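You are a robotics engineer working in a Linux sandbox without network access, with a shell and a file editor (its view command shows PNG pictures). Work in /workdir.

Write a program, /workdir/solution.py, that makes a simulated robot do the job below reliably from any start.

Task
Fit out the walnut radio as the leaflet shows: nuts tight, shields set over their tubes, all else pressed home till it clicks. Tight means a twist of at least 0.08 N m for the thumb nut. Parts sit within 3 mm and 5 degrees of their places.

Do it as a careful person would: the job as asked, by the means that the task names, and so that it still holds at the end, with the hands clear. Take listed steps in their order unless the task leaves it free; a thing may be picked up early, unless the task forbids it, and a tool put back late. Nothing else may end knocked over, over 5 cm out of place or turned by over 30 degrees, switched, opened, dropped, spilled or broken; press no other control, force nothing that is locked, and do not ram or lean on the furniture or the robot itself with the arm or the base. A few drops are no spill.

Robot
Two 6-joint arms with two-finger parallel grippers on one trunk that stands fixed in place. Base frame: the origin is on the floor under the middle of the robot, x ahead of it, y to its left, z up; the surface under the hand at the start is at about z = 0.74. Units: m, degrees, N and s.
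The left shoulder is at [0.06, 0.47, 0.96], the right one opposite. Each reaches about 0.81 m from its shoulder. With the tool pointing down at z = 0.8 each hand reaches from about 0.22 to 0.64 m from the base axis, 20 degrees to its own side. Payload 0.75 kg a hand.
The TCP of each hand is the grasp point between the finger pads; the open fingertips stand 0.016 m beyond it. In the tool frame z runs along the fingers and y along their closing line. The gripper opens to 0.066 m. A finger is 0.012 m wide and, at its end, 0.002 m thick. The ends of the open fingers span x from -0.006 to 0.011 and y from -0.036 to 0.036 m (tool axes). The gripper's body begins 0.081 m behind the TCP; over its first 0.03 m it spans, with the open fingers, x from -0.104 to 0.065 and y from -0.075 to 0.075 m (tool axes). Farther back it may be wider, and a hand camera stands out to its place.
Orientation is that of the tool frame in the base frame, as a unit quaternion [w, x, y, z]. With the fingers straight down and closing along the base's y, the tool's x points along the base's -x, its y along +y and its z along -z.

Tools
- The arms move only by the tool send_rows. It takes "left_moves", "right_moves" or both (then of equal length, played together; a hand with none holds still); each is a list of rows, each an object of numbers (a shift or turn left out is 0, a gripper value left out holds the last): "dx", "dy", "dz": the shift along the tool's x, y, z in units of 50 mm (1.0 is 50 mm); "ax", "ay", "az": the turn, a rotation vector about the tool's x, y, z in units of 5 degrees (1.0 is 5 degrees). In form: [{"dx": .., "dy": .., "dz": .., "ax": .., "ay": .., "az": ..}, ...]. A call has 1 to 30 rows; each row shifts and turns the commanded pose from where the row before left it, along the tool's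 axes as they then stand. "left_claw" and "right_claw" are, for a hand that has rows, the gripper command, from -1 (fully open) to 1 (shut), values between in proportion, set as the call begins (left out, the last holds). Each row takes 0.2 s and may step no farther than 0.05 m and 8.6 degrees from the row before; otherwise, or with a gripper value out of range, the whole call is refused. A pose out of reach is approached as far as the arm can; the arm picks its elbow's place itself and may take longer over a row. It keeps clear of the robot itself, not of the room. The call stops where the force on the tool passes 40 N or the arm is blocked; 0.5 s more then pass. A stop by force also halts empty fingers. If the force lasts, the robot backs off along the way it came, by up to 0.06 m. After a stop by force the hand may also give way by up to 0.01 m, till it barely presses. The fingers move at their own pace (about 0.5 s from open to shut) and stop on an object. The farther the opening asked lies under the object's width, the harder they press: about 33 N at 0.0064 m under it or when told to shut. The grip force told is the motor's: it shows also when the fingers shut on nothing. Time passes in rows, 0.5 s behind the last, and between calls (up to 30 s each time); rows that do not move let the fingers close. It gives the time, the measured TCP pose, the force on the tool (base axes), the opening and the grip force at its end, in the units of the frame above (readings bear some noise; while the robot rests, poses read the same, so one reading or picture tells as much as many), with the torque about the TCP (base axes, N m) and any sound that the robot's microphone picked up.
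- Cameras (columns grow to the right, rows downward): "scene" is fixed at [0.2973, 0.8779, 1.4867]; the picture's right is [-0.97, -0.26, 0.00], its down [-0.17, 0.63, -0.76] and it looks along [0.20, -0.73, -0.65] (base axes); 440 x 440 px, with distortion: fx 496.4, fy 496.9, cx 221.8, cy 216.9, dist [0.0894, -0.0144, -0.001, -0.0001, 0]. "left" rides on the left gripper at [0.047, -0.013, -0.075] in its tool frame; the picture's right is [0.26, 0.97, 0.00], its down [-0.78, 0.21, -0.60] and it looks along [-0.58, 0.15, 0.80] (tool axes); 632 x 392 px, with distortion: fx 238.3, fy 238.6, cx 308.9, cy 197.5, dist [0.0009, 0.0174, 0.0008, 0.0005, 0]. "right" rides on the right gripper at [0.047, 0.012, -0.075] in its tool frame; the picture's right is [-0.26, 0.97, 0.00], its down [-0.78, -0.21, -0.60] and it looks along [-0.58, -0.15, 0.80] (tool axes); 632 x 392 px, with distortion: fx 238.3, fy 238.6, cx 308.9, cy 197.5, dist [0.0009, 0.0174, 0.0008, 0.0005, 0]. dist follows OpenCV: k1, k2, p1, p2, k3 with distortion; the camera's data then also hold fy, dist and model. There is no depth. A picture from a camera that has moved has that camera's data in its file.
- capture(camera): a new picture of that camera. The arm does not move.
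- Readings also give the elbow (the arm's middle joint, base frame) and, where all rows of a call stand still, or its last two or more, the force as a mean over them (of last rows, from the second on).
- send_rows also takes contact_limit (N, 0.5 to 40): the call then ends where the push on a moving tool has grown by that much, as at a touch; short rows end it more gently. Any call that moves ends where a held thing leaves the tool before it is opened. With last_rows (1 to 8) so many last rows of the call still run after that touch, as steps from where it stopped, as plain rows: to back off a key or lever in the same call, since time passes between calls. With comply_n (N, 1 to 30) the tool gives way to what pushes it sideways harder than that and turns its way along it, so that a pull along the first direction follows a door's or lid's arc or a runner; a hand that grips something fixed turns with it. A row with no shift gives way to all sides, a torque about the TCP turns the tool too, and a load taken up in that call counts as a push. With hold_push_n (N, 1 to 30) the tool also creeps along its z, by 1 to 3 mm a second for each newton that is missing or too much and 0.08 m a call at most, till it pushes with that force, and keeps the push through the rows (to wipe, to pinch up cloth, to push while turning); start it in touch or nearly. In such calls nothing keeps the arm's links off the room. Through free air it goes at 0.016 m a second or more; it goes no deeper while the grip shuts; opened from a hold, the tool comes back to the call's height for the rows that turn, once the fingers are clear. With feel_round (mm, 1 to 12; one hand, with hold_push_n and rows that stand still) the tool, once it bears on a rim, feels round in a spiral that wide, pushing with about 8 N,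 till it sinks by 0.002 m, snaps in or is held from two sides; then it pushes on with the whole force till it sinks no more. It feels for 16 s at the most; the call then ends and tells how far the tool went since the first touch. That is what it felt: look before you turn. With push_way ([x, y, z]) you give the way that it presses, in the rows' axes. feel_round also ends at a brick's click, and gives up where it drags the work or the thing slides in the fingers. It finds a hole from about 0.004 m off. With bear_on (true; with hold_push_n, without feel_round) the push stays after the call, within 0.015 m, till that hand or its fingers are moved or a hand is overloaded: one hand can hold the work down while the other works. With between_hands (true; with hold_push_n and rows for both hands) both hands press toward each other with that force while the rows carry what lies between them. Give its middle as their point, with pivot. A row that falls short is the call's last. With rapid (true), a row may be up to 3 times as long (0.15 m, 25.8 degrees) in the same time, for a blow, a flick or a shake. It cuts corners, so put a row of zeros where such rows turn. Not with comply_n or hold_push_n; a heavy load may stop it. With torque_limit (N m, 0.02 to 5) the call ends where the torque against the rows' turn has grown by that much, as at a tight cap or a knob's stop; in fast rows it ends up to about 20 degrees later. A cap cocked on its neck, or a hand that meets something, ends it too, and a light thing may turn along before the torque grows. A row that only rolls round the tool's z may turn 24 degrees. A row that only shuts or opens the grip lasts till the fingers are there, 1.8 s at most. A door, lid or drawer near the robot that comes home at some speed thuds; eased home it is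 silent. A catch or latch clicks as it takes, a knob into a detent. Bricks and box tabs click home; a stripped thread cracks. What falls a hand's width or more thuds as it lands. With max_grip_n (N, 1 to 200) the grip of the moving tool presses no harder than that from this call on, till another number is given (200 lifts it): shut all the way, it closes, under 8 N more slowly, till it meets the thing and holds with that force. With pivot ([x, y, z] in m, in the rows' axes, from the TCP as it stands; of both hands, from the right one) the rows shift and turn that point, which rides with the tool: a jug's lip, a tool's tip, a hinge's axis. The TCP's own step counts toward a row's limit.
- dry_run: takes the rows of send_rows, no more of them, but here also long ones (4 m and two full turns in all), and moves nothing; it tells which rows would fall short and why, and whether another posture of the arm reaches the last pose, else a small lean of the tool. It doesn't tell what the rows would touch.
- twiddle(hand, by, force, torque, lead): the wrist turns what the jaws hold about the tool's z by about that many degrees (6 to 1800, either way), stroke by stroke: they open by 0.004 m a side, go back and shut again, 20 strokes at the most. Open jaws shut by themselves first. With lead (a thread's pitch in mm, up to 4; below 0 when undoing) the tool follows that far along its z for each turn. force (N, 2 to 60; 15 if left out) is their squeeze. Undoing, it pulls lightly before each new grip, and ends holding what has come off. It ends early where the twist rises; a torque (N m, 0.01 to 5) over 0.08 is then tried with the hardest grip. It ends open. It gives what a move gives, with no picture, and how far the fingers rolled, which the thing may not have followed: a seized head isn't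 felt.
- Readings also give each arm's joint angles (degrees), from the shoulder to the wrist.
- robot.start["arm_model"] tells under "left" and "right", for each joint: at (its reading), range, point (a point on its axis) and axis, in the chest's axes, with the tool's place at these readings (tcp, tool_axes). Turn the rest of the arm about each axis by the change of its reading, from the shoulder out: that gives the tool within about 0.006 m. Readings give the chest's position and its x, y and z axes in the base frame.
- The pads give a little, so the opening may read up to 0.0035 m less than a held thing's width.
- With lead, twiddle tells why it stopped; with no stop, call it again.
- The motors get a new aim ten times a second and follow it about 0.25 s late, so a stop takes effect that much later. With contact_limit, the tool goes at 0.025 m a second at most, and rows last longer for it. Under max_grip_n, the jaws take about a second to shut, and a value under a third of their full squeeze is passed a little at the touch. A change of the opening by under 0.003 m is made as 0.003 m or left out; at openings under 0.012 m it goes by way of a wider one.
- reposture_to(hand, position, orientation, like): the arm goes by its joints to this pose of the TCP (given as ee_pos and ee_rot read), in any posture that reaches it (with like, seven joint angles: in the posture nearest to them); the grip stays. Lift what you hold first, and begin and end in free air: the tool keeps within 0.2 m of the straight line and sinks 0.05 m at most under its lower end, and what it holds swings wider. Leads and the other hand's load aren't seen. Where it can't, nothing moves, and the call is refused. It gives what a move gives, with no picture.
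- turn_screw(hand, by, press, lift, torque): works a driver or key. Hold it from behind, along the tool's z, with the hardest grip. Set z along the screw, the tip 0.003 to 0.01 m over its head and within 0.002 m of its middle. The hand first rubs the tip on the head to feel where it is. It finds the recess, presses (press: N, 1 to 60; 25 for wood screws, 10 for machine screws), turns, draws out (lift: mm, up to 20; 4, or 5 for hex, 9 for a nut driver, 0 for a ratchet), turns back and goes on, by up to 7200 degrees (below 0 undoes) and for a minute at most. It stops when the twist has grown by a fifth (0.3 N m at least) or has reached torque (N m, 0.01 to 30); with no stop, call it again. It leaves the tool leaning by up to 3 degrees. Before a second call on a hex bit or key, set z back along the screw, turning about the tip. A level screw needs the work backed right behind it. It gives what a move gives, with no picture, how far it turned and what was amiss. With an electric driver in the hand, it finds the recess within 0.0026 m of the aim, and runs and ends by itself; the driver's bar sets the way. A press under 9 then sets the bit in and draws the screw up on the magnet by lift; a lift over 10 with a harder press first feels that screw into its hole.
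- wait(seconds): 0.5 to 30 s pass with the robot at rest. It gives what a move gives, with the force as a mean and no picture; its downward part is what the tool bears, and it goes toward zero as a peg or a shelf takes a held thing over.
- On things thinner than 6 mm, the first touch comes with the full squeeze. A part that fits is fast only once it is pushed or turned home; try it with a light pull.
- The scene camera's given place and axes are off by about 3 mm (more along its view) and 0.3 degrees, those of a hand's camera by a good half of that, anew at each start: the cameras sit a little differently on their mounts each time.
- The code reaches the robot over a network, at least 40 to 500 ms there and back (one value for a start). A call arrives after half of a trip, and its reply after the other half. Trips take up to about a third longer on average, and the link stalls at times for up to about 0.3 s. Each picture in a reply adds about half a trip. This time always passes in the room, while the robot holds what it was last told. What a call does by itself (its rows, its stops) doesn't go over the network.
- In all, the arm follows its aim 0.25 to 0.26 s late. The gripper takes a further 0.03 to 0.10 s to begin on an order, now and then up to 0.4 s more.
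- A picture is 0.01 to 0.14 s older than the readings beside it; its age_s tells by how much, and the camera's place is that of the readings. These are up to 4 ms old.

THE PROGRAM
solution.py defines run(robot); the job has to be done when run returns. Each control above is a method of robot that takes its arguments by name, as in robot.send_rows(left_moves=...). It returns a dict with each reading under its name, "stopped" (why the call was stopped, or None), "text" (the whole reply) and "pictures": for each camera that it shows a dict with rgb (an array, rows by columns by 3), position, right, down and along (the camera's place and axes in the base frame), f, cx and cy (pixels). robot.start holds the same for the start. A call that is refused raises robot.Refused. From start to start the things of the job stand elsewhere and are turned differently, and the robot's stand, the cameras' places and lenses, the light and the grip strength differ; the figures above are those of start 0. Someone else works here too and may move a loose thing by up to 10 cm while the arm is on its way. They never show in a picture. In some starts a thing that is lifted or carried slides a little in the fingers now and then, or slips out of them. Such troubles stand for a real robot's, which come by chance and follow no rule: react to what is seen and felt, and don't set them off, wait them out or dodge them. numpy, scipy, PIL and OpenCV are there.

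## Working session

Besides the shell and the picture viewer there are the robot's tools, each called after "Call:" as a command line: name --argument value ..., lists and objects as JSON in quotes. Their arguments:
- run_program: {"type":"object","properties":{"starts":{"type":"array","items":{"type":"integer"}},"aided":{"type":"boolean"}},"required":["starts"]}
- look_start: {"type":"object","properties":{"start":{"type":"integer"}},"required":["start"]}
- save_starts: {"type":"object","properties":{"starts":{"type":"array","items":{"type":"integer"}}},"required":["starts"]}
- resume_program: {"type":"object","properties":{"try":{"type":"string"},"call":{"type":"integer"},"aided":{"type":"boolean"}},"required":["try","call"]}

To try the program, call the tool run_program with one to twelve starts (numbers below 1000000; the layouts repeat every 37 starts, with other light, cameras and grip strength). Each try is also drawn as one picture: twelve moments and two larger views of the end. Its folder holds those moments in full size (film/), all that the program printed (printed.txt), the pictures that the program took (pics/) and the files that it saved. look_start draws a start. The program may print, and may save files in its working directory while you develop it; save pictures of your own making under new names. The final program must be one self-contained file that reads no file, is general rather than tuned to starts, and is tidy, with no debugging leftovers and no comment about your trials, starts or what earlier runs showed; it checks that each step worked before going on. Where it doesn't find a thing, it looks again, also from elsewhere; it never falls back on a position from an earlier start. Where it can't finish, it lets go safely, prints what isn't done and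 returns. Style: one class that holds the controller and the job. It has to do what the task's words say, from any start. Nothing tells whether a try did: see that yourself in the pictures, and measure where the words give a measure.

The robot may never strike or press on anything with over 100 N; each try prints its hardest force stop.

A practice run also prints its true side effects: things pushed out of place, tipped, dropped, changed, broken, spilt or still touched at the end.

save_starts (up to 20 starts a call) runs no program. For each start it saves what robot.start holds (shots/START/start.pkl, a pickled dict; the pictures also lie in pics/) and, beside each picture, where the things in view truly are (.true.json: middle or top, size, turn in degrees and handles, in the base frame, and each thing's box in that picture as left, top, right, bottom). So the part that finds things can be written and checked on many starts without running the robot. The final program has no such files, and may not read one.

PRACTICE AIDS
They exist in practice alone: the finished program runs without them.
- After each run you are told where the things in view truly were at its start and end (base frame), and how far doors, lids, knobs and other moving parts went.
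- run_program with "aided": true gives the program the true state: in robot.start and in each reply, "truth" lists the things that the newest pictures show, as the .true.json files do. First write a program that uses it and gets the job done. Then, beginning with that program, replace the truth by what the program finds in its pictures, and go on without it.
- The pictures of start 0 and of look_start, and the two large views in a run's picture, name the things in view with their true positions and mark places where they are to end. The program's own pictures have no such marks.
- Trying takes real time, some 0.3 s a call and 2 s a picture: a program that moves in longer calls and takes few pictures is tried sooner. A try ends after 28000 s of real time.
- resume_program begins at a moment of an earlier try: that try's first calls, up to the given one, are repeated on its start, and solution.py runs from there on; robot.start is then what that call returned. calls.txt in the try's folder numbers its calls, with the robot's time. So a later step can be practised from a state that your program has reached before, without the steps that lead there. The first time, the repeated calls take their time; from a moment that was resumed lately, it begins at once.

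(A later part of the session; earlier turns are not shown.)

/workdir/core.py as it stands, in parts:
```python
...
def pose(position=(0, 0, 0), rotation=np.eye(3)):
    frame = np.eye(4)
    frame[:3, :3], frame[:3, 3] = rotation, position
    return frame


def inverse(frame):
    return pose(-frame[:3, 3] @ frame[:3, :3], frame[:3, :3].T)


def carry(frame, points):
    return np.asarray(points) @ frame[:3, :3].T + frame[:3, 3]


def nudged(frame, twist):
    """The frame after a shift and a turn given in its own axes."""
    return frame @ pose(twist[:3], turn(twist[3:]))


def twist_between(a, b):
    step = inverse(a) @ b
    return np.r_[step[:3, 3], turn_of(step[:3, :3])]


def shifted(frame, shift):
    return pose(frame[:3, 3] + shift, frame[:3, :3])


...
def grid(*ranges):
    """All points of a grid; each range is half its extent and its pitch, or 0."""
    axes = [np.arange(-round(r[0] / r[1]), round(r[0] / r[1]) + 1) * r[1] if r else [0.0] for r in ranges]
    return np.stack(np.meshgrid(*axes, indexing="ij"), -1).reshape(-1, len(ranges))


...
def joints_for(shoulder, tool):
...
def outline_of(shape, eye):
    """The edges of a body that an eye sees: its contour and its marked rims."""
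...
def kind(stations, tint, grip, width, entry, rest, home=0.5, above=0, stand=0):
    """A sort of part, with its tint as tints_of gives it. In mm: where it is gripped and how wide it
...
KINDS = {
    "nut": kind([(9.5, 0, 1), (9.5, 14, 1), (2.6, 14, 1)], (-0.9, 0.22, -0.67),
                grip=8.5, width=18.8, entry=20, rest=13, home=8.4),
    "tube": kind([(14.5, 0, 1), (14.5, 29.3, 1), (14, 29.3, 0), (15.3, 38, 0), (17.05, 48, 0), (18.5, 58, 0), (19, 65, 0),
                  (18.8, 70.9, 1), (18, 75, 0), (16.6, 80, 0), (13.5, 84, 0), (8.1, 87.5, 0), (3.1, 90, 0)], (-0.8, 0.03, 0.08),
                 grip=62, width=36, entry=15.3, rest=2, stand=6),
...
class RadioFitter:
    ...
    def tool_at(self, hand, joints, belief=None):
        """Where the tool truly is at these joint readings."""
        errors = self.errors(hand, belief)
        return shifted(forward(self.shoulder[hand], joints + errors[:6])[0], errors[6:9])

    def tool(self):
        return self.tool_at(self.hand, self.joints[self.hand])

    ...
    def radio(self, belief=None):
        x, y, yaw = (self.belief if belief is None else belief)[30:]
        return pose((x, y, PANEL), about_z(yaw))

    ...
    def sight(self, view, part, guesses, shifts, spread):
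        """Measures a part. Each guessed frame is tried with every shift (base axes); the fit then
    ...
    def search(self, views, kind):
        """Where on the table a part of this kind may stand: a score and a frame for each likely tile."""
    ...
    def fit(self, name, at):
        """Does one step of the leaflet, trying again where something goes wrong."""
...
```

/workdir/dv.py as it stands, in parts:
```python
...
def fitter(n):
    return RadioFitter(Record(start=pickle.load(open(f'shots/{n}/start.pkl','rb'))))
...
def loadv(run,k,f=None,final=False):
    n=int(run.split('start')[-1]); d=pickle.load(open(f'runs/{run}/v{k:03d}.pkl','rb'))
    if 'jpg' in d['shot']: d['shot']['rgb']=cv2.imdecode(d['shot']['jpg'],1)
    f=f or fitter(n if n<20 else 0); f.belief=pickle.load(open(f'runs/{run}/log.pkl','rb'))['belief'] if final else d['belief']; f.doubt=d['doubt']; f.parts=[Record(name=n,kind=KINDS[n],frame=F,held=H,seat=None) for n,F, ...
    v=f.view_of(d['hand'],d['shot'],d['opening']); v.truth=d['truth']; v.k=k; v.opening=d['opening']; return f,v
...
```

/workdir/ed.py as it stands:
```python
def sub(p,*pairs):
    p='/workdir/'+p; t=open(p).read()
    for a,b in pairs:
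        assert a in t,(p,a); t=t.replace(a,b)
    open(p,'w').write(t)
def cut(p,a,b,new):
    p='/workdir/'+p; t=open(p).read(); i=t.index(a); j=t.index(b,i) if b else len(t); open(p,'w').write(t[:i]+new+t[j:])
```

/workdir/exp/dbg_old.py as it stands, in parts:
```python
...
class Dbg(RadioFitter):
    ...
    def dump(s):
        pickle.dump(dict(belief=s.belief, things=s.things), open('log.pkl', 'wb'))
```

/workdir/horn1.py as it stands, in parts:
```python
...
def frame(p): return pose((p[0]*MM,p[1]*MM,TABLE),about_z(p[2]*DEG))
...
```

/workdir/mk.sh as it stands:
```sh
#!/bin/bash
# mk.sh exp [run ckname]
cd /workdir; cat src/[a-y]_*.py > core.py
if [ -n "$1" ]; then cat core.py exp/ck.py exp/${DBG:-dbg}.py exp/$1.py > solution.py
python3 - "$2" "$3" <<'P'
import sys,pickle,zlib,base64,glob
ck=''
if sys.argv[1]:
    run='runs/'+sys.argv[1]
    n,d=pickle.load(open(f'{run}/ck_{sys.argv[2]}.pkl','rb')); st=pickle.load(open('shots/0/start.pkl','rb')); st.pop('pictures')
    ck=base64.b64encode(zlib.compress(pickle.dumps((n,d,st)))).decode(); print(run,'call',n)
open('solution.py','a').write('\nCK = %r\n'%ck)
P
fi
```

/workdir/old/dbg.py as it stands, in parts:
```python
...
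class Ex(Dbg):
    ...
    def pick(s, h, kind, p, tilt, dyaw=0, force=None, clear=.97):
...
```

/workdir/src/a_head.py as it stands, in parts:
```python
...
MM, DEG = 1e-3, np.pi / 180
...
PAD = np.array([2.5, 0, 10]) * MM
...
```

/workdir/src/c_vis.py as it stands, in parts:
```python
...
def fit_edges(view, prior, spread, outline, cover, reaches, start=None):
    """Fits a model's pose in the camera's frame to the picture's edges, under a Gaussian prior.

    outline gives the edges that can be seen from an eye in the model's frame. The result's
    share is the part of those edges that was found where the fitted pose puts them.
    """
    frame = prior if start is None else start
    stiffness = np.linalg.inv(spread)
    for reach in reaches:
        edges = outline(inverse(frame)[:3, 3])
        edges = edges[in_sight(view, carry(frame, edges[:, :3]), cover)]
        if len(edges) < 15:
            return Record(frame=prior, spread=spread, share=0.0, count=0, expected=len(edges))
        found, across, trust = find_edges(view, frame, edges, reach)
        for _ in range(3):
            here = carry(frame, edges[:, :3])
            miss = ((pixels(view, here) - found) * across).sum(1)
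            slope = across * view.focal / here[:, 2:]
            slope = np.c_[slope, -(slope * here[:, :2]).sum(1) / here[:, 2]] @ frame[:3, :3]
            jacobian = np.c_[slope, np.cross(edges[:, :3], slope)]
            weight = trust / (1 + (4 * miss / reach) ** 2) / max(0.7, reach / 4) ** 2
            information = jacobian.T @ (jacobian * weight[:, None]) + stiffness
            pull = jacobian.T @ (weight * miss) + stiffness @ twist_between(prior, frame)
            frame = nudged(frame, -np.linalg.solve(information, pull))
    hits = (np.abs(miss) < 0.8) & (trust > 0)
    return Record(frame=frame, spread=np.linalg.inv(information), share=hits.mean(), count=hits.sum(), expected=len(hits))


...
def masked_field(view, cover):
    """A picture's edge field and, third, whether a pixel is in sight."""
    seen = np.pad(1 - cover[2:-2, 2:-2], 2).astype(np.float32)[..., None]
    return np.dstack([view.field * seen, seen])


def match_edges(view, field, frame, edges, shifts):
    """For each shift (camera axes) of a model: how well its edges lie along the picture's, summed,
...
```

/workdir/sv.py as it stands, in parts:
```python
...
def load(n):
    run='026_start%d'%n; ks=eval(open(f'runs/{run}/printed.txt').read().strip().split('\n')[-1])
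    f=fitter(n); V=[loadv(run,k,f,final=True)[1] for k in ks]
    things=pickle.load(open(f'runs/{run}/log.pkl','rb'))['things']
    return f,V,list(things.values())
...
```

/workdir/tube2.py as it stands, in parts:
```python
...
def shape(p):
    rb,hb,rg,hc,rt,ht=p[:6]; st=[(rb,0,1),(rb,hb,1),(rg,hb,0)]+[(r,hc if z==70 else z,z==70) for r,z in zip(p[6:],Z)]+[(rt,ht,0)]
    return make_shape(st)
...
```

View /workdir/v/a.png

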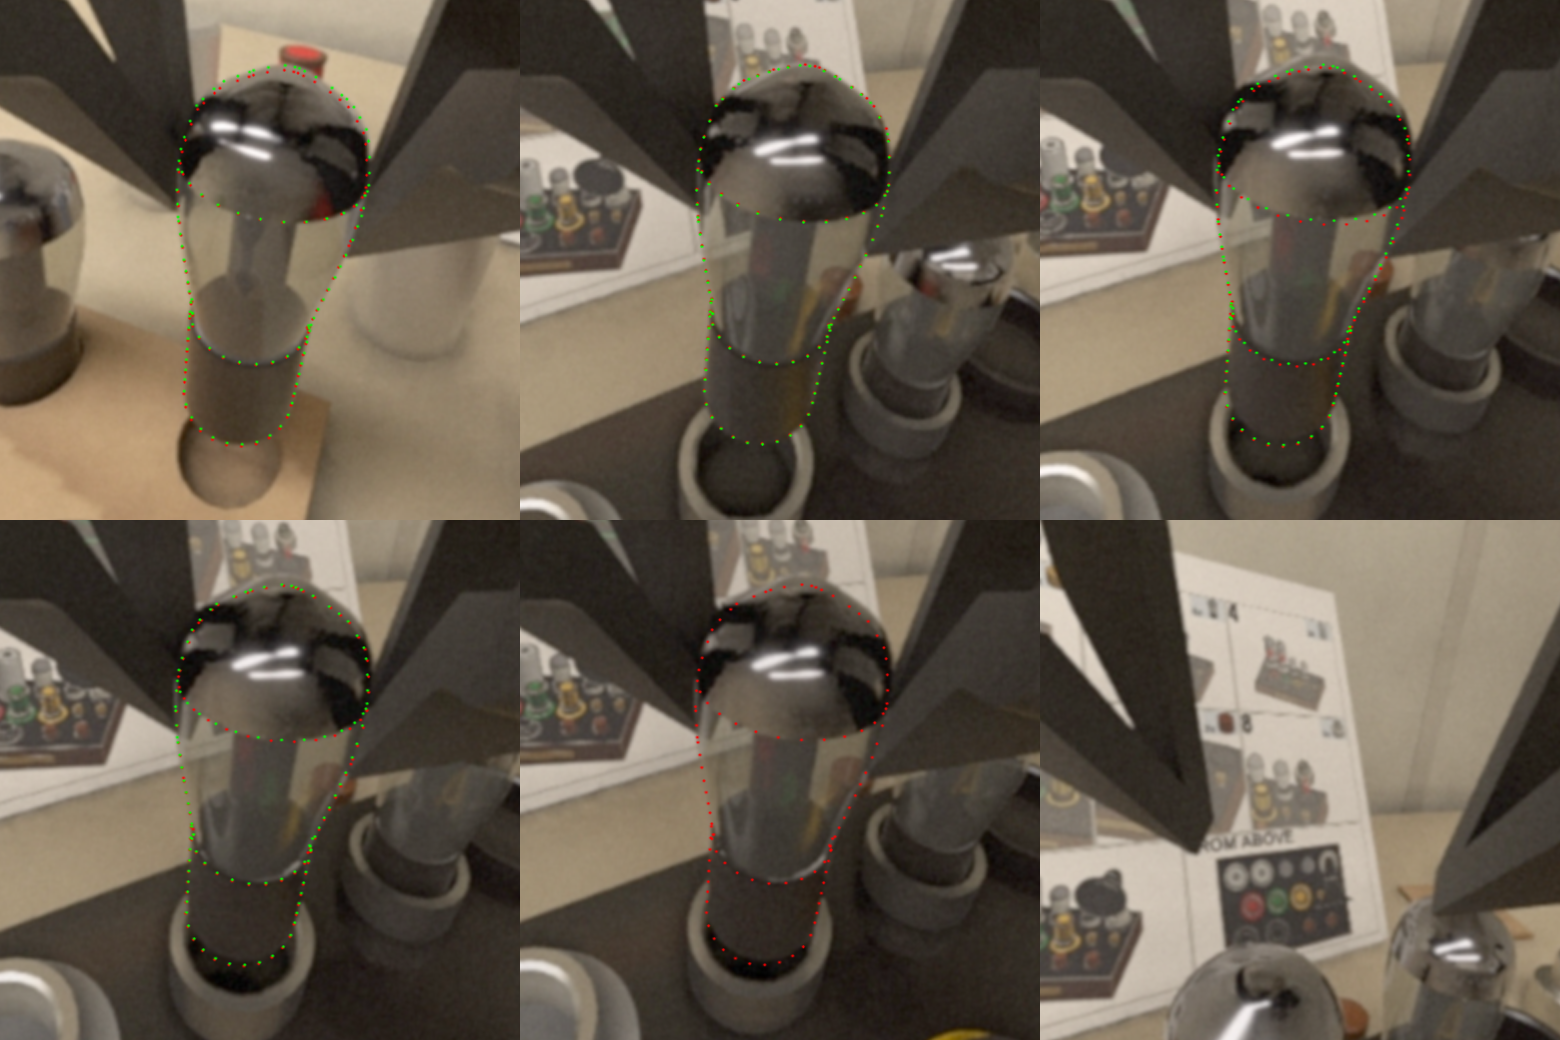

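```bash
cd /workdir; cat > t11.py <<'E'
from dv import *
import sys
np.set_printoptions(precision=1,suppress=True)
run=sys.argv[1]; k0=int(sys.argv[2]); f0,_=loadv(run,k0); H=f0.load.held
for k in eval(sys.argv[3]):
    f,v=loadv(run,k); p=f.load; tool=f.tool_at(v.hand,v.joints); pads=pose(PAD); print('v',k)
    c=carry(tool@H,(0,0,.045)); T=min(v.truth,key=lambda x:np.linalg.norm(np.array(x['centre'])-c)); print('  truth',T['name'],T['centre'],T.get('size'),T['foot_top_z'],(np.array(T['centre'])-c)*1e3)
    for a in range(-21,22,3):
        g=tool@nudged(pads,(0,0,0,0,a*DEG,0))@inverse(pads)@H
        r=f.sight(v,p,[g],grid((6*MM,MM),0,(6*MM,MM))@tool[:3,:3].T,2*np.array([MM,MM,MM,DEG,DEG,1e-4]))
        D=twist_between(pads,inverse(tool)@r.frame@inverse(H)@pads)
        print('  ',a,'%.2f %.2f'%(r.score,r.share),D[:3]*1e3,D[3:]/DEG)
E
python3 t11.py 033_start7 68 '[67,68,70]'
```

```text
v 67
  truth radio tube [0.545, 0.034, 0.891] [0.038, 0.038, 0.09] [0.846, 0.937] [-9.8  1.4 -0.6]
   -21 0.35 0.56 [ 3.2 -0.7 -6. ] [ -1.9 -20.7   0.5]
   -18 0.35 0.47 [ 0.8 -0.3 -3. ] [ -1.2 -16.8   0.4]
   -15 0.33 0.41 [ 0.9 -0.2 -3.1] [ -0.8 -16.2   0.3]
   -12 0.35 0.44 [ 3.6 -0.1 -1.7] [-1.6 -9.8  0.6]
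   -9 0.42 0.40 [ 3.1 -0.3 -4.1] [-1.  -7.8  0.4]
   -6 0.45 0.45 [ 0.9 -0.2  2.1] [-1.6 -4.9  0.7]
   -3 0.47 0.73 [ 0.  0. -0.] [ 0.  -0.1 -0.1]
   0 0.54 0.73 [ 0.  0. -0.] [ 0.1  0.  -0. ]
   3 0.49 0.46 [-2.   0.   6.4] [-0.7  2.6  0.4]
   6 0.42 0.62 [-1.8 -0.2  2.5] [-0.3  2.6  0.2]
   9 0.38 0.49 [-2.7 -0.1  4.2] [ 0.2  7.8 -0.1]
   12 0.37 0.48 [-3.3  0.   5.2] [ 0.2 11.1 -0.1]
   15 0.35 0.45 [-4.5  0.1  6.8] [ 0.3 16.2 -0.2]
   18 0.35 0.46 [-4.7  0.2  7.1] [ 0.6 17.5 -0.4]
   21 0.34 0.34 [-3.7  0.3  6.1] [ 0.2 21.8 -0.2]
v 68
  truth radio tube [0.544, 0.037, 0.88] [0.038, 0.038, 0.09] [0.835, 0.926] [-11.    2.2   2.5]
   -21 0.38 0.57 [ 1.6 -0.4 -7.9] [ -0.4 -20.8   0.1]
   -18 0.38 0.43 [ 1.5 -0.4 -4. ] [ -0.7 -15.8   0.2]
   -15 0.37 0.42 [ 1.5 -0.4 -3.8] [ -0.6 -15.2   0.2]
   -12 0.39 0.41 [ 1.  -0.2 -3. ] [ -0.2 -13.2   0.1]
   -9 0.39 0.35 [-0.4 -0.2 -4.1] [ 0.  -9.4 -0. ]
   -6 0.43 0.45 [-2.2  0.2 -2. ] [ 0.5 -5.8 -0.2]
   -3 0.48 0.64 [ 0.2  0.1 -3.7] [ 0.5 -2.  -0.2]
   0 0.51 0.47 [-1.5 -0.2  1.9] [-0.3 -0.1  0.1]
   3 0.45 0.41 [-2.8 -0.5  3.8] [-0.4  1.6  0.2]
   6 0.40 0.45 [-6.2  0.1  4.1] [ 0.4  5.8 -0.2]
   9 0.40 0.39 [-4.   0.2  2.3] [ 0.2 10.  -0.2]
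   12 0.43 0.37 [-4.5  0.4  3. ] [ 0.4 12.2 -0.3]
   15 0.42 0.37 [-5.4  0.5  4.1] [ 0.8 16.2 -0.6]
   18 0.42 0.39 [-5.8  0.2  4.6] [ 1.2 19.2 -0.8]
   21 0.40 0.41 [-6.8  0.6  5.7] [ 1.5 20.9 -1.1]
v 70
  truth radio tube [0.542, 0.036, 0.87] [0.038, 0.038, 0.09] [0.825, 0.915] [-11.5   2.3   3.4]
   -21 0.38 0.43 [ 1.2 -0.6 -7.5] [ -0.5 -22.4   0.2]
   -18 0.36 0.42 [-0.8 -0.2 -5.2] [ -0.4 -18.6   0.1]
   -15 0.33 0.42 [-1.3 -0.1 -4.4] [ -0.2 -17.4   0.1]
   -12 0.38 0.36 [ 0.6 -0.2 -2. ] [  0.2 -10.   -0.1]
   -9 0.40 0.44 [ 0.8 -0.2 -2. ] [ 0.6 -8.6 -0.3]
   -6 0.42 0.46 [-1.5  0.  -2.4] [ 0.9 -4.7 -0.4]
   -3 0.49 0.70 [ 0.2  0.1 -3.8] [ 0.5 -2.  -0.2]
   0 0.54 0.50 [-1.7  0.2  2.4] [ 0.5  0.1 -0.2]
   3 0.51 0.51 [-2.9 -0.4  4. ] [-0.   1.5  0. ]
   6 0.51 0.60 [-3.4  0.2  1.4] [ 0.5  7.9 -0.3]
   9 0.55 0.58 [-3.7  0.2  1.7] [ 0.5  8.3 -0.3]
   12 0.50 0.52 [-6.2 -0.5  5.5] [-0.1 11.9  0. ]
   15 0.47 0.48 [-5.5  0.3  4. ] [ 0.3 15.1 -0.2]
   18 0.45 0.46 [-6.7  0.5  5.3] [ 0.6 17.7 -0.4]
   21 0.40 0.43 [-6.8  0.5  5.5] [ 0.6 20.5 -0.4]
```

```bash
cd /workdir; cat > sl.py <<'E'
from dv import *
import sys
np.set_printoptions(precision=1,suppress=True)
for run in sys.argv[1:]:
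    f=fitter(0); last=None; out=[]; n=0
    for p in sorted(glob.glob(f'runs/{run}/v*.pkl')):
        d=pickle.load(open(p,'rb')); L=[x for x in d['ps'] if x[2] is not None]
        if not L: last=None; continue
        name,_,H=L[0]; f.belief=d['belief']; shot=d['shot']; axes=Rotation.from_matrix(np.array([shot["right"], shot["down"], shot["along"]]).T).as_matrix()
        tool=f.tool_at(d['hand'],joints_for(f.shoulder[d['hand']],pose(shot["position"], axes) @ inverse(f.mount[d['hand']])))
        c=carry(tool@H,KINDS[name].shape.middle); T=[x for x in d['truth'] if x['name'].endswith(name)]; R=[x for x in d['truth'] if 'walnut' in x['name']]
        if not T or not R: continue
        T=min(T,key=lambda x:np.linalg.norm(np.array(x['centre'])-c)); off=np.array(R[0]['centre'])[:2]-f.belief[30:32]
        q=carry(inverse(tool),np.array(T['centre'])-(*off,0))*1e3; w=carry(inverse(f.radio()),c); near=abs(w[0])<.12 and abs(w[1])<.18
        if last is not None and near and last[1]:
            n+=1
            if np.linalg.norm(q-last[0])>2.2: out.append('%s %s %s'%(p[-8:-4],name,q-last[0]))
        last=(q,near)
    print(run,n,'; '.join(out))
E
python3 sl.py 033_start7 033_start14 033_start2 033_start0 031_start7 031_start14 031_start2 031_start0 030_start1; for r in runs/03[013]*; do grep -h "pushed 0.3" $r/log.txt | sed 's/.*\[\(.*\)\] F.*/\1/' | awk '{printf "%s ", $3}'; echo; done
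```

```text
033_start7 9 v068 tube [-0.3 -0.3 -3.4]
033_start14 32 
033_start2 33 
033_start0 32 
031_start7 33 v092 shield [-2.7 -0.2 -0.2]
031_start14 8 
031_start2 30 
031_start0 15 
030_start1 0 
30.6 
13.3 13.1 1.3 3. 6.1 4.7 0. 
14.6 14.7 1.5 4.2 
17. 12.9 3.9 5.1 5.1 4.2 6.8 0.1 1.6 1.3 1.4 2.9 6.8 4. 
13. 13. 1.8 5.5 5.3 6. 2.5 0.8 1.8 1.5 1.6 2.9 2.9 3.1 
13.2 13. 1.5 1. 6. 5.4 -0.3 -0. 1.8 2.2 4.9 6.8 2.2 3. 3.9 3. 31.6 
14. 13. 1.6 2.4 1. 0.7 4.9 0.4 2.4 1.2 2.9 3.2 4.3 1.9 1.4 2.5 31.2 
15. 13.3 2.2 1.4 5.7 1.5 1.3 1.6 6.5 1.2 1.1 3.6 5.5 2.4 4.1 3.7 31.8 
12.9 13. 2.9 11.4 
```

```bash
cd /workdir; for r in runs/033* runs/031*; do python3 - $r <<'E'
import sys,re
out=[];name=''
for l in open(sys.argv[1]+'/log.txt'):
    m=re.search(r'STEP \d+ (\w+)',l)
    if m: name=m.group(1)[:2]; out.append('|'+name)
    m=re.search(r'pushed (\d+) \[(.*?)\]',l)
    if m and int(m.group(1))>=8: out.append(m.group(2).split()[2])
print(sys.argv[1][5:],' '.join(out)[8:420])
E
done; awk '/STEP 16 /,0' runs/033_start0/log.txt | grep -v search | cut -c1-170 | head -60
```

```text
033_start0 |tu 0.7 -0.2 |tu 0.1 -0.9 |tu 0.1 -1.3 |tu 0.9 0.6 -0.5 |sh |sh |ye 0.9 -0.2 |gr 0.3 -0.6 |re 0.7 -0.5 |di 2.8 1.1 0.8 -0.3 |di 2.1 0.6 |kn 1.8 1.7 0.9 |kn 1.7 0.3 |dr 1.4 1.3 0.5 |ho 30.7 30.6 29.3
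033_start14 |tu 0.8 -0.1 |tu 0.6 -0.6 |tu 0.3 -0.6 |tu 0.1 -1.3 |sh |sh |ye 1.2 0. |gr 0.9 0.7 |re 1. -0.1 |di 1.4 1.1 0.5 |di 1.5 1.2 0.4 |kn 0.1 |kn 0.3 |dr 2.1 1.9 0.8 |ho 30.7 30.5 30.5 20.7
033_start2 |tu 0.8 0.6 -0.4 |tu 0.7 0.6 -0.1 |tu 1.3 0.5 |tu 1.2 0.2 |sh |sh |ye 1.2 1. -0.1 |gr 0.9 0.9 0. |re 0.9 -0.2 |di 2.2 1.4 0.6 |di 2.3 1.8 0.9 |kn 0.8 |kn 2.5 1.3 |dr 1.6 0.4 |ho 30.1 30. 28.6 20.
033_start7 |tu 0.9 0.8 0.1 |tu 11.7 10.7 10.5 7.9 7.5 -6.6 -9. 0.7 0.7 0.8 0.8 0.5 0.1 -0.1 0.4 0.4 0.4 0.1 0. -0.1 -0.5 0.7 0.6 0.5 0.4 0.1 -0.2 -0.7 -0.8 -0.8 -0.9 -0.8 -1.3 -1.7 -1.9
031_start0 |tu 0.7 -0.4 |tu 0.1 -0.3 -1.5 |tu 1.4 0. |tu 2.9 |sh |sh
031_start14 |tu 0.7 -0.3 |tu 2.3 1.8 1.1 |tu
031_start2 |tu 2.2 |tu 3.6 |tu 4. 3.1 |tu 2.9 2.1 |sh |sh |ye 0.7 -0.1 |gr 0.8 -0. |re 1.1 1.1 0.1 |di 2. 1.7 0.8 |di 4.8 2.4 0.6 |kn 2.5 1.3 |kn
031_start7 |tu 1.5 0.5 |tu 4.1 3.5 |tu 4.6 3.9 |tu 5.5 5. |sh |sh |ye 0.9 0.9 0. |gr 1. 0.1 |re 1. 0.2 |di 2.1 2. 1. |di 2. 1.7 1. |kn 1.7 1.6 0.3 |kn
 707 STEP 16 horn (68, -125) t=1752
 707 TAKE horn right [ 708. -287.  746.] cost 13.3 tilt 68 swing -45 rise 0
 709  v172 horn  sc0.54 sh0.69 n175 d[-3.5 -2.8  3.2] lean[-1.  -1.5] yaw -96.6
 711  v173 horn  sc0.66 sh0.69 n176 d[-0.8  1.2  0.2] lean[-1.1 -2.1] yaw -94.9
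 713  settled in 1 [0.2 0.1 0.8]
 716  v174 horn HELD sc0.54 sh0.67 n119 d[ 1.4 -1.6 -0.4] lean[-0.6 -0.9] yaw -94.8 | sc0.54 sh0.67 n119 d[ 1.5 -1.7 -0.4] lean[-0.6 -0.9] yaw -94.8
 718  v175 horn HELD sc0.62 sh0.70 n125 d[-0. -0.  0.] lean[0.3 0.3] yaw -59.2 | sc0.62 sh0.70 n124 d[-0.1 -0.1  0. ] lean[0.4 0.3] yaw -59.1
 720  v176 horn HELD sc0.61 sh0.69 n123 d[-0. -0.  0.] lean[-0.1 -0.6] yaw -59.4 | sc0.61 sh0.69 n125 d[-0.2 -0.   0. ] lean[-0.1 -0.6] yaw -59.3
 722  v177 horn HELD sc0.61 sh0.72 n129 d[ 0. -0. -0.] lean[-0.1 -0.4] yaw -59.1 | sc0.61 sh0.72 n129 d[ 0.1 -0.  -0. ] lean[-0.1 -0.4] yaw -59.0
 722  panel v177 False 0.00 n0 tool shift [0. 0. 0.]
 723  settled in 1 [-0.2  0.3  1.7]
 724  pushed 0.1 [ 0.1 -0.2 46.  -0.2 -0.7] F[2 1 2] T0.03 w20.5 g33
 725  pushed 0.1 [ 0.7 -1.  44.5 -0.2 -0.6] F[-2 -3  4] T-0.06 w20.5 g33
 725 LOWER horn [0. 0.] False
 725 ## miss horn
 727  v178 horn HELD sc0.42 sh0.60 n107 d[-0.   0.3  0.2] lean[-0.3 -0.2] yaw -59.3 | sc0.58 sh0.72 n128 d[2.3 0.3 0.2] lean[-2.7 -0.2] yaw -59.6
 727  panel v178 False 0.00 n0 tool shift [0. 0. 0.]
 729  settled in 2 [-0.2  0.4 -1.8]
 730  pushed 0.1 [-0.8  0.5 45.7 -0.1 -0.2] F[1 1 2] T-0.01 w20.5 g34
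 731  pushed 0.1 [-1.  -0.8 44.5 -0.1 -0.3] F[-1 -2  0] T-0.07 w20.5 g33
 731 LOWER horn [0. 0.] False
 731 ## miss horn
 733  v179 horn HELD sc0.46 sh0.64 n115 d[-0.2  0.2  0.3] lean[-0.6 -0. ] yaw -59.6 | sc0.57 sh0.67 n119 d[3.1 0.2 0. ] lean[-2.7 -0. ] yaw -59.1
 733  panel v179 False 0.00 n0 tool shift [0. 0. 0.]
 739  settled in 6 [ 0.9 -0.5  1.5]
 740  pushed 0.1 [-1.3 -0.7 42.9 -0.2 -0. ] F[2 1 2] T-0.19 w20.5 g33
 741  pushed 0.1 [-3.5 -1.6 37.1  0.2 -0.1] F[-2 -2  1] T-0.01 w20.5 g33
 741 LOWER horn [-1.2  0. ] True
 742  pushed 0.3 [-1.1 -0.5 31.6 -0.1  0.2] F[-6 -5  2] T0.03 w20.5 g33
 743  pushed 2 [-1.1 -0.8 31.1 -0.1  0.3] F[ 1 -1  3] T0.00 w20.5 g33
 747  panel v180 True 0.81 n129 tool shift [-0.2 -0.  -0. ]
 747  v180 horn  sc0.61 sh0.82 n331 d[ 0.7  0.8 -1.3] lean[0.1 0.5] yaw -62.8
 747 STROKE 242.76659803071988 [ 50. -50.  50.]
 749  v181 horn  sc0.61 sh0.71 n230 d[ 0.6 -0.7 -0.6] lean[-0.5  0.7] yaw -62.8
 751  v182 horn  sc0.61 sh0.65 n207 d[ 0.4 -0.2 -0.2] lean[-0.7  0.7] yaw -62.8
 753  settled in 1 [ 0.4 -0.4  0.6]
 755  pushed 1.5 [ 1.5  0.6 29.7 -1.  -0.6] F[-10  -4   2] T-0.09 w20.5 g33
 756  pushed 2 [ 1.5  0.6 29.7 -1.  -0.6] F[-7 -3  4] T0.05 w20.5 g33
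 760  panel v183 True 0.83 n133 tool shift [-0.2  0.   0. ]
 760  v183 horn  sc0.62 sh0.77 n323 d[-1.6 -1.5  0.5] lean[-0.6 -0.1] yaw 41.5
 760 STROKE 138.47932932335414 [ 50. -50.  50.]
 762  v184 horn  sc0.59 sh0.71 n156 d[-0.4 -0.3 -0.2] lean[-0.1  0.3] yaw 41.5
 764  v185 horn  sc0.63 sh0.76 n166 d[ 0.3 -0.1  0.1] lean[-0.1  0.3] yaw 41.5
 766  settled in 1 [-0.6 -0.3 -1.1]
 768 >> heard: pop
 768 ## >> 768 pop
 768  pushed 1.5 [ 1.6 -1.4 30.5 -0.6 -0. ] F[-7 -2  3] T-0.13 w20.5 g33
 769  pushed 2 [ 1.6 -1.6 30.3 -0.7  0. ] F[4 2 5] T0.13 w20.5 g33
 770 >> heard: snap
 773  panel v186 True 0.80 n122 tool shift [-0.1  0.  -0. ]
 773  v186 horn  sc0.62 sh0.81 n222 d[-2.4 -1.7  0.1] lean[0.8 0.1] yaw 138.7
 773 STROKE 41.270221968254845 [45.   5.  46.3]
 775  v187 horn  sc0.64 sh0.69 n166 d[ 1.8 -0.4 -1.2] lean[-0.2  0.1] yaw 138.7
 777  v188 horn  sc0.63 sh0.78 n175 d[-1.  -0.4  1.2] lean[-0.5 -0.1] yaw 138.7
 779  settled in 1 [-1.   0.  -0.4]
 781  pushed 1.5 [ 0.4 -0.1 31.3 -0.5 -0.7] F[-10  -4   2] T-0.11 w21.1 g33
 782  pushed 2 [ 0.6 -0.1 31.2 -0.5 -0.7] F[-8 -2  3] T-0.07 w21.1 g33
 786  panel v189 True 0.80 n129 tool shift [-0.1  0.  -0. ]
 786  v189 horn  sc0.56 sh0.72 n282 d[-0.1 -0.5 -0.6] lean[0.4 0.3] yaw 181.4
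 786 STROKE -1.3869829332371235 [55.  35.  33.6]
```

```bash
cd /workdir; grep -B7 "TROUBLE 269" runs/033_start14/log.txt | cut -c1-170; grep -A8 "survey v65" runs/033_start14/log.txt | cut -c1-150; echo; grep -B4 -A14 "TROUBLE 497" runs/033_start2/log.txt | grep -E "dial|TAKE"| cut -c1-170; grep -m1 "search dial" runs/033_start2/log.txt; awk '/STEP 14 /,/TROUBLE 660/' runs/033_start2/log.txt | cut -c1-150 | head -24
```

```text
 259 TRUE tube [-2.3 -0.6  0. ] 5.0
 259 STEP 3 tube (68, -2) t=824
 259 TAKE tube left [354. 241. 746.] cost 7.3 tilt 68 swing 60 rise 0
 262  v60 tube  sc0.64 sh0.61 n53 d[ 1.2  5.1 -1.8] lean[ 0.3 -0.2]
 264  v61 tube  sc0.56 sh0.76 n84 d[-0.1 -0.4  1. ] lean[-0.2 -0.3]
 266  settled in 1 [-0.  -0.6  0.5]
 269  v62 tube HELD sc0.58 sh0.70 n91 d[-0.7  0.2 -0.3] lean[-0.8 -1.2] | sc0.70 sh0.73 n94 d[-1.3 -0.3 -0.5] lean[-0.6 -1. ]
 269 ## TROUBLE 269 tube: it is out of reach
 304 ## survey v65-76 17 42s
 304 TAKE tube right [ 408. -155.  746.] cost 5.9 tilt 48 swing 45 rise 0
 307  v77 tube  sc0.42 sh0.83 n83 d[-3.6  3.8 -5.4] lean[-0.1 -0.3]
 309  v78 tube  sc0.66 sh0.73 n110 d[-0.2  1.5 -1.5] lean[ 0.1 -0.4]
 311  settled in 1 [ 0.3 -0.2 -0.4]
 314  v79 tube HELD sc0.54 sh0.84 n121 d[0.5 0.6 1. ] lean[-0.2 -1.3] | sc0.61 sh0.84 n121 d[0.5 0.6 1. ] lean[-0.2 -1.3]
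 317  v80 tube HELD sc0.56 sh0.62 n90 d[-0.1  0.  -0.1] lean[ 0.5 -0. ] | sc0.56 sh0.64 n92 d[-0.1  0.  -0.1] lean[ 0.6 -0. ]
 317  panel v80 True 0.74 n37 tool shift [-0.2 -0.7 -0. ]
 319  v81 tube HELD sc0.59 sh0.68 n98 d[ 0.1 -0.1 -0. ] lean[ 0.3 -0.4] | sc0.59 sh0.68 n98 d[ 0.1 -0.1 -0. ] lean[ 0.3 -0.4]

 494 STEP 11 dial (-64, 115) t=1314
 494 TAKE dial right [ 378. -203.  740.] cost 4.0 tilt 44 swing -45 rise 0
 497  v130 dial  sc0.02 sh0.02 n3 d[  0.4 -15.3   2.1] lean[0. 0.]
 497 ## TROUBLE 497 dial: it isn't where it was seen
 525  search dial 0.45(0.387,-0.308) 0.37(0.318,-0.266) 0.17(0.744,-0.089) 0.16(0.729,-0.035) 0.15(0.402,-0.128)
 525 TAKE dial right [ 318. -266.  740.] cost 4.2 tilt 44 swing -60 rise 0
 528  v144 dial  sc0.45 sh0.68 n78 d[-2.6  6.2  0.5] lean[0.2 0. ]
 530  v145 dial  sc0.56 sh0.69 n94 d[-0.3  0.2  0.3] lean[0.2 0. ]
 535  v146 dial HELD sc0.62 sh0.82 n70 d[0.4 0.1 0.7] lean[-0.7  0.2] | sc0.69 sh0.82 n70 d[0.3 0.1 0.7] lean[-0.6  0.1]
 538  v147 dial HELD sc0.57 sh0.76 n65 d[-0.1 -0.1 -0.1] lean[0.4 0.2] | sc0.57 sh0.74 n64 d[-0.1 -0.1 -0.1] lean[0.5 0.3]
 540  v148 dial HELD sc0.52 sh0.68 n58 d[-0.1 -0.3  0.1] lean[0.1 0.5] | sc0.52 sh0.58 n50 d[-0.3 -0.5 -0.3] lean[1.1 1.7]
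  56  search dial 0.43(0.384,-0.308) 0.38(0.378,-0.203) 0.18(0.741,-0.089) 0.15(0.399,-0.122) 0.15(0.729,-0.032) 0.15(0.453,0.262)
 613 STEP 14 knob (-64, -110) t=1591
 615  panel v168 True 0.75 n102 tool shift [-0.   0.2 -0. ]
 617  settled in 1 [ 0.  -0.8 -0.8]
 619 >> stopped in row 12 (right hand): the held thing left the tool; the commanded pose is now the measured one
 619 ## >> 619 stopped in row 12 (right hand): the held thing left the tool
 620  pads [-29.2   2.8   8.2] F[-1  0  0] T0.00 w0.0 g25
 625  panel v169 True 0.81 n345 tool shift [-1.7 -0.2  0. ]
 625 ## drawn [-3.2 -3.1] -1.2
 627  panel v170 True 0.78 n105 tool shift [ 1.1 -0.3 -0. ]
 629  settled in 1 [-0.3  0.1 -0.9]
 631  pads [-9.1 -3.8 10.8] F[18 13 -6] T-0.04 w5.7 g32
 636  panel v171 True 0.80 n366 tool shift [ 2.2 -1.2  0. ]
 636 ## drawn [-7.5 -5.6] -2.3
 638  panel v172 True 0.79 n112 tool shift [ 0.8 -0.1 -0. ]
 641  settled in 2 [ 0.6 -0.4 -0.9]
 643 >> stopped in row 12 (right hand): the held thing left the tool; the commanded pose is now the measured one
 643 ## >> 643 stopped in row 12 (right hand): the held thing left the tool
 644  pads [-32.    3.5   8.8] F[ 1  1 -1] T-0.01 w0.0 g25
 649  panel v173 True 0.83 n373 tool shift [-3.8  2.1  0. ]
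 649 ## drawn [-10.5  -7.6] -3.2
 651  panel v174 True 0.80 n128 tool shift [ 0.8 -0.3 -0. ]
 653  settled in 1 [ 0.4  0.7 -1. ]
 655  pads [-6.7 -2.7 10.1] F[18 15 -8] T0.00 w5.7 g32
 660  panel v175 True 0.82 n378 tool shift [0.6 1.1 0. ]
```

```bash
cd /workdir; cat > e4.py <<'E'
from ed import *
sub('src/c_vis.py',('share=0.0, count=0, expected','share=0.0, merit=0.0, count=0, expected'),
('''    return Record(frame=frame, spread=np.linalg.inv(information), share=hits.mean(), count=hits.sum(), expected=len(hits))''',
'''    return Record(frame=frame, spread=np.linalg.inv(information), share=hits.mean(), count=hits.sum(), expected=len(hits),
                  miss=miss, trust=trust, merit=np.mean(np.sqrt(trust) * np.exp(-2 * miss ** 2)))'''))
E
python3 e4.py; ./mk.sh; cat > bs.py <<'E'
# candidates for slide benchmark
from dv import *
import sys
rng=np.random.default_rng(0); out=[]
pads=pose(PAD)
for run in sys.argv[2:]:
    ks=[]
    for p in sorted(glob.glob(f'runs/{run}/v*.pkl')):
        d=pickle.load(open(p,'rb'))
        if any(x[2] is not None for x in d['ps']): ks.append(int(p[-7:-4]))
    for k in ks:
        if k-1 not in ks or k+1 not in ks or (run,k) in [('033_start7',j) for j in (68,69,70)] or (run[:3],run[-2:])==('033','t0') and k>176: continue
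        f,v=loadv(run,k); p=f.load; tool=f.tool_at(v.hand,v.joints); spread=np.array([MM,MM,MM,DEG,DEG,DEG if p.kind.bent else 1e-4])
        good=f.sight(v,p,[tool@p.held],grid(0,0,0),.3*spread).frame; H0=inverse(tool)@good
        camera,cover,shape=f.camera(v),f.cover(v,p),p.kind.shape; field=masked_field(v,cover)
        for trial in range(2):
            a=rng.uniform(0,2*np.pi); m=rng.uniform(2,5)*MM*trial
            H=nudged(pads,(m*np.cos(a),0,m*np.sin(a),0,rng.normal(0,3)*DEG*trial,0))@inverse(pads)@H0
            def rec(fit,tag):
                F=camera@fit.frame; e=outline_of(shape,carry(inverse(F),camera[:3,3])); fi,se=match_edges(v,field,fit.frame,e,np.zeros((1,3)))
                D=twist_between(pads,inverse(tool)@F@inverse(H)@pads)
                return dict(tag=tag,err=np.r_[(F-good)[:3,3]*1e3,np.linalg.norm((F-good)[:3,2])/DEG],share=fit.share,merit=fit.merit,miss=getattr(fit,'miss',0),trust=getattr(fit,'trust',0),score=fi[0]/(se[0]+15),D=np.r_[D[:3]*1e3,D[3:]/DEG])
            fitf=lambda F,s,re=(4,3,2,2): fit_edges(v,inverse(camera)@F,np.diag(s*spread)**2,lambda eye:outline_of(shape,eye),cover,re)
            C=[rec(fitf(tool@H,.3),('firm',0))]; shifts=grid((6*MM,MM),0,(6*MM,MM))@tool[:3,:3].T
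            for ang in range(-9,10,3):
                g=tool@nudged(pads,(0,0,0,0,ang*DEG,0))@inverse(pads)@H; e=outline_of(shape,carry(inverse(g),camera[:3,3]))
                fi,se=match_edges(v,field,inverse(camera)@g,e,shifts@camera[:3,:3]); sc=fi/(se+15)
                for r in range(3):
                    i=sc.argmax(); c=rec(fitf(shifted(g,shifts[i]),2),(ang,r)); c['coarse']=sc[i]; C.append(c); sc[np.linalg.norm(shifts-shifts[i],axis=1)<2.5*MM]=-1
            out.append((run,k,p.name,trial,C))
pickle.dump(out,open(sys.argv[1],'wb'))
E
time (python3 bs.py b1.pkl 033_start0 033_start7 033_start14 & python3 bs.py b2.pkl 033_start2 031_start7; wait)
```

```text
real	0m55.202s
user	1m46.962s
sys	0m0.267s
```

```bash
cd /workdir; cat > be.py <<'E'
import pickle,numpy as np
B=pickle.load(open('b1.pkl','rb'))+pickle.load(open('b2.pkl','rb')); print(len(B))
def bad(c): e=c['err']; return np.hypot(*e[:2])>1.3 or abs(e[2])>2 or e[3]>2.5
def ev(name,pick):
    r={0:[],1:[]}; by={}
    for run,k,n,t,C in B:
        b=bad(pick(C)); r[t].append(b)
        if b: by[n[-4:]+str(t)]=by.get(n[-4:]+str(t),0)+1
    print('%-34s false %.3f missed %.3f'%(name,np.mean(r[0]),np.mean(r[1])),by)
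ev('oracle',lambda C:min(C,key=bad)); ev('firm',lambda C:C[0])
def old(C,m=.3):
    l=max(C[1:],key=lambda c:c['coarse']); return l if l['coarse']+l['share']>C[0]['score']+C[0]['share']+m else C[0]
ev('old',old); ev('old.15',lambda C:old(C,.15))
def mk(fn,m,pen=0):
    return lambda C:max(C,key=lambda c:fn(c)-(m if c['tag'][0]!='firm' else 0)-pen*(np.linalg.norm(c['D'][:3])/5+abs(c['D'][4])/6))
for nm,fn in (('share',lambda c:c['share']),('merit',lambda c:c['merit']),('score',lambda c:c['score']),('merit+score',lambda c:c['merit']+c['score']),('m+.5s',lambda c:c['merit']+.5*c['score']),
   ('m3',lambda c:np.mean(np.sqrt(c['trust'])*np.exp(-4*c['miss']**2))),('m1',lambda c:np.mean(np.sqrt(c['trust'])*np.exp(-1*c['miss']**2))),('mt',lambda c:np.mean(c['trust']*np.exp(-2*c['miss']**2)))):
    for m,pen in ((.02,0),(.02,.02),(.05,.02)): ev('%s %g %g'%(nm,m,pen),mk(fn,m,pen))
E
python3 be.py
```

```text
300
oracle                             false 0.000 missed 0.020 {'tube1': 3}
firm                               false 0.000 missed 0.927 {'nut1': 20, 'tube1': 31, 'ield1': 23, 'coil1': 23, 'dial1': 16, 'knob1': 14, 'iver1': 7, 'horn1': 5}
old                                false 0.027 missed 0.113 {'ield1': 2, 'iver0': 1, 'iver1': 2, 'horn1': 2, 'tube1': 6, 'knob1': 2, 'tube0': 3, 'dial1': 3}
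old.15                             false 0.053 missed 0.093 {'iver0': 1, 'iver1': 1, 'horn1': 2, 'dial1': 4, 'knob0': 1, 'knob1': 1, 'tube0': 6, 'tube1': 6}
share 0.02 0                       false 0.107 missed 0.113 {'iver0': 1, 'iver1': 1, 'ield1': 1, 'coil0': 2, 'coil1': 1, 'dial0': 4, 'knob1': 4, 'knob0': 3, 'dial1': 5, 'tube0': 6, 'tube1': 5}
share 0.02 0.02                    false 0.087 missed 0.100 {'iver0': 1, 'iver1': 1, 'coil0': 2, 'knob1': 3, 'dial1': 5, 'dial0': 2, 'knob0': 2, 'tube0': 6, 'tube1': 6}
share 0.05 0.02                    false 0.073 missed 0.100 {'iver0': 1, 'iver1': 1, 'knob1': 3, 'dial1': 5, 'dial0': 2, 'knob0': 2, 'tube0': 6, 'tube1': 6}
merit 0.02 0                       false 0.113 missed 0.127 {'dial1': 8, 'iver0': 1, 'iver1': 1, 'ield0': 1, 'ield1': 1, 'coil0': 1, 'dial0': 7, 'knob1': 3, 'knob0': 2, 'tube0': 5, 'tube1': 6}
merit 0.02 0.02                    false 0.093 missed 0.120 {'iver0': 1, 'iver1': 1, 'tube1': 7, 'ield0': 1, 'ield1': 1, 'dial0': 5, 'dial1': 6, 'knob1': 3, 'knob0': 2, 'tube0': 5}
merit 0.05 0.02                    false 0.080 missed 0.120 {'iver0': 1, 'iver1': 1, 'tube1': 7, 'ield1': 1, 'dial1': 6, 'knob1': 3, 'dial0': 4, 'knob0': 2, 'tube0': 5}
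score 0.02 0                       false 0.107 missed 0.120 {'tube1': 9, 'iver0': 1, 'iver1': 1, 'horn1': 2, 'nut1': 1, 'ield0': 2, 'ield1': 1, 'coil1': 1, 'tube0': 8, 'knob0': 2, 'knob1': 1, 'dial0': 3, 'dial1': 2}
score 0.02 0.02                    false 0.073 missed 0.113 {'tube1': 8, 'iver0': 1, 'iver1': 1, 'horn1': 1, 'nut1': 1, 'ield1': 1, 'coil1': 1, 'tube0': 7, 'knob1': 2, 'knob0': 1, 'dial1': 2, 'dial0': 2}
score 0.05 0.02                    false 0.053 missed 0.153 {'tube1': 8, 'iver0': 1, 'iver1': 1, 'horn1': 2, 'nut1': 5, 'ield1': 1, 'coil1': 1, 'knob1': 3, 'knob0': 1, 'tube0': 6, 'dial1': 2}
merit+score 0.02 0                 false 0.080 missed 0.080 {'iver0': 1, 'iver1': 1, 'tube1': 7, 'ield0': 1, 'ield1': 1, 'coil0': 1, 'dial0': 2, 'dial1': 2, 'knob0': 1, 'knob1': 1, 'tube0': 6}
merit+score 0.02 0.02              false 0.073 missed 0.080 {'iver0': 1, 'iver1': 1, 'tube1': 7, 'ield0': 1, 'ield1': 1, 'dial0': 2, 'dial1': 2, 'knob0': 1, 'knob1': 1, 'tube0': 6}
merit+score 0.05 0.02              false 0.073 missed 0.080 {'iver0': 1, 'iver1': 1, 'tube1': 7, 'ield0': 1, 'ield1': 1, 'dial0': 2, 'dial1': 2, 'knob0': 1, 'knob1': 1, 'tube0': 6}
m+.5s 0.02 0                       false 0.100 missed 0.100 {'iver0': 1, 'iver1': 1, 'tube1': 7, 'ield0': 1, 'ield1': 1, 'coil0': 1, 'dial0': 5, 'dial1': 5, 'knob0': 1, 'knob1': 1, 'tube0': 6}
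m+.5s 0.02 0.02                    false 0.080 missed 0.100 {'iver0': 1, 'iver1': 1, 'tube1': 7, 'ield0': 1, 'ield1': 1, 'dial1': 4, 'dial0': 3, 'knob1': 2, 'knob0': 1, 'tube0': 6}
m+.5s 0.05 0.02                    false 0.073 missed 0.100 {'iver0': 1, 'iver1': 1, 'tube1': 7, 'ield1': 1, 'dial1': 4, 'dial0': 3, 'knob1': 2, 'knob0': 1, 'tube0': 6}
m3 0.02 0                          false 0.113 missed 0.120 {'dial0': 8, 'dial1': 7, 'iver0': 1, 'iver1': 1, 'tube1': 6, 'ield0': 1, 'ield1': 1, 'knob1': 3, 'knob0': 2, 'tube0': 5}
m3 0.02 0.02                       false 0.100 missed 0.120 {'dial0': 6, 'dial1': 7, 'iver0': 1, 'iver1': 1, 'tube1': 6, 'ield0': 1, 'ield1': 1, 'knob1': 3, 'knob0': 2, 'tube0': 5}
m3 0.05 0.02                       false 0.087 missed 0.120 {'dial0': 5, 'dial1': 7, 'iver0': 1, 'iver1': 1, 'tube1': 6, 'ield1': 1, 'knob1': 3, 'knob0': 2, 'tube0': 5}
m1 0.02 0                          false 0.120 missed 0.120 {'iver0': 1, 'iver1': 1, 'ield0': 1, 'ield1': 1, 'coil0': 1, 'dial0': 7, 'dial1': 7, 'knob1': 3, 'knob0': 2, 'tube0': 6, 'tube1': 6}
m1 0.02 0.02                       false 0.100 missed 0.113 {'iver0': 1, 'iver1': 1, 'ield0': 1, 'ield1': 1, 'dial0': 5, 'dial1': 6, 'knob1': 3, 'knob0': 2, 'tube0': 6, 'tube1': 6}
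m1 0.05 0.02                       false 0.073 missed 0.120 {'iver0': 1, 'iver1': 1, 'ield1': 1, 'dial1': 6, 'knob1': 3, 'horn1': 1, 'dial0': 3, 'knob0': 2, 'tube0': 5, 'tube1': 6}
mt 0.02 0                          false 0.107 missed 0.127 {'dial1': 8, 'iver0': 1, 'iver1': 1, 'ield0': 1, 'ield1': 1, 'dial0': 7, 'knob1': 3, 'knob0': 2, 'tube0': 5, 'tube1': 6}
mt 0.02 0.02                       false 0.107 missed 0.127 {'iver0': 1, 'iver1': 1, 'ield0': 1, 'ield1': 1, 'dial0': 7, 'dial1': 7, 'knob1': 4, 'knob0': 2, 'tube0': 5, 'tube1': 6}
mt 0.05 0.02                       false 0.093 missed 0.127 {'iver0': 1, 'iver1': 1, 'ield1': 1, 'dial1': 7, 'dial0': 6, 'knob1': 4, 'knob0': 2, 'tube0': 5, 'tube1': 6}
```

```bash
cd /workdir; cat > be2.py <<'E'
from dv import *
np.set_printoptions(precision=1,suppress=True)
B=pickle.load(open('b1.pkl','rb'))+pickle.load(open('b2.pkl','rb'))
def bad(c): e=c['err']; return np.hypot(*e[:2])>1.3 or abs(e[2])>2 or e[3]>2.5
fn=lambda c:c['merit']+c['score']
for run,k,n,t,C in B:
    if t: continue
    c=max(C,key=lambda c:fn(c)-(.05 if c['tag'][0]!='firm' else 0)-.02*(np.linalg.norm(c['D'][:3])/5+abs(c['D'][4])/6))
    if bad(c):
        f,v=loadv(run,k); p=f.load; F=f.tool_at(v.hand,v.joints)@p.held; m=carry(F,p.kind.shape.middle)
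        T=min(v.truth,key=lambda x:np.linalg.norm(np.array(x['centre'])-m))
        print(run,k,n,'firm %.2f %.2f'%(C[0]['merit'],C[0]['score']),'alt %.2f %.2f'%(c['merit'],c['score']),c['err'],'truth dz %.1f'%((T['centre'][2]-m[2])*1e3))
E
python3 be2.py
```

```text
033_start0 167 driver firm 0.39 0.38 alt 0.63 0.63 [ 0.8  0.3 -3.3  0.3] truth dz -16.7
033_start14 114 shield firm 0.74 0.67 alt 0.79 0.70 [-0.  -0.2  7.2  0.3] truth dz 0.1
033_start2 156 dial firm 0.37 0.47 alt 0.55 0.43 [-0.3 -0.3  0.2  3.9] truth dz -0.1
033_start2 200 knob firm 0.55 0.51 alt 0.78 0.63 [ 0.  -2.5  2.6  5.4] truth dz 1.7
031_start7 67 tube firm 0.33 0.38 alt 0.51 0.51 [ 1.2 -0.9 -3.   1. ] truth dz -3.8
031_start7 68 tube firm 0.38 0.42 alt 0.51 0.52 [ 1.1 -0.7 -2.9  1.2] truth dz -3.2
031_start7 75 tube firm 0.43 0.49 alt 0.53 0.58 [ 1.  -0.4 -2.7  0.7] truth dz -4.2
031_start7 76 tube firm 0.34 0.40 alt 0.50 0.58 [ 1.2 -0.2 -4.6  1.2] truth dz -4.4
031_start7 83 tube firm 0.42 0.47 alt 0.45 0.62 [ 1.5 -0.8 -4.8  0.8] truth dz -4.8
031_start7 84 tube firm 0.34 0.44 alt 0.52 0.58 [ 0.9 -0.6 -3.1  0.5] truth dz -4.1
031_start7 143 dial firm 0.38 0.50 alt 0.54 0.42 [ 0.1  0.2 -0.1  3.6] truth dz -0.2
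```

```bash
cd /workdir; cat > be3.py <<'E'
import pickle,numpy as np
exec(open('be.py').read().split("ev('oracle'")[0])
B=[b for b in B if not (b[0]=='031_start7' and b[2]=='tube') and (b[0],b[1]) not in (('033_start0',167),('033_start2',200))]
for N in (4,8,12,21):
  for m in (.07,.11,.15):
    ev('N%d m%g'%(N,m),lambda C:max([C[0]]+sorted(C[1:],key=lambda c:-c['coarse'])[:N],key=lambda c:.7*c['merit']+c['score']-(m if c['tag'][0]!='firm' else 0)))
E
python3 be3.py
```

```text
300
N4 m0.07                           false 0.014 missed 0.036 {'horn1': 1, 'ield0': 1, 'ield1': 1, 'dial0': 1, 'dial1': 3}
N4 m0.11                           false 0.000 missed 0.043 {'horn1': 2, 'ield1': 1, 'dial1': 3}
N4 m0.15                           false 0.000 missed 0.043 {'horn1': 2, 'ield1': 1, 'dial1': 3}
N8 m0.07                           false 0.014 missed 0.043 {'horn1': 1, 'tube1': 1, 'ield0': 1, 'ield1': 1, 'dial0': 1, 'dial1': 3}
N8 m0.11                           false 0.000 missed 0.050 {'horn1': 2, 'tube1': 1, 'ield1': 1, 'dial1': 3}
N8 m0.15                           false 0.000 missed 0.050 {'horn1': 2, 'tube1': 1, 'ield1': 1, 'dial1': 3}
N12 m0.07                          false 0.014 missed 0.043 {'horn1': 1, 'tube1': 1, 'ield0': 1, 'ield1': 1, 'dial0': 1, 'dial1': 3}
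N12 m0.11                          false 0.000 missed 0.050 {'horn1': 2, 'tube1': 1, 'ield1': 1, 'dial1': 3}
N12 m0.15                          false 0.000 missed 0.050 {'horn1': 2, 'tube1': 1, 'ield1': 1, 'dial1': 3}
N21 m0.07                          false 0.014 missed 0.036 {'horn1': 1, 'tube1': 1, 'ield0': 1, 'ield1': 1, 'dial0': 1, 'dial1': 2}
N21 m0.11                          false 0.000 missed 0.043 {'horn1': 2, 'tube1': 1, 'ield1': 1, 'dial1': 2}
N21 m0.15                          false 0.000 missed 0.043 {'horn1': 2, 'tube1': 1, 'ield1': 1, 'dial1': 2}
```

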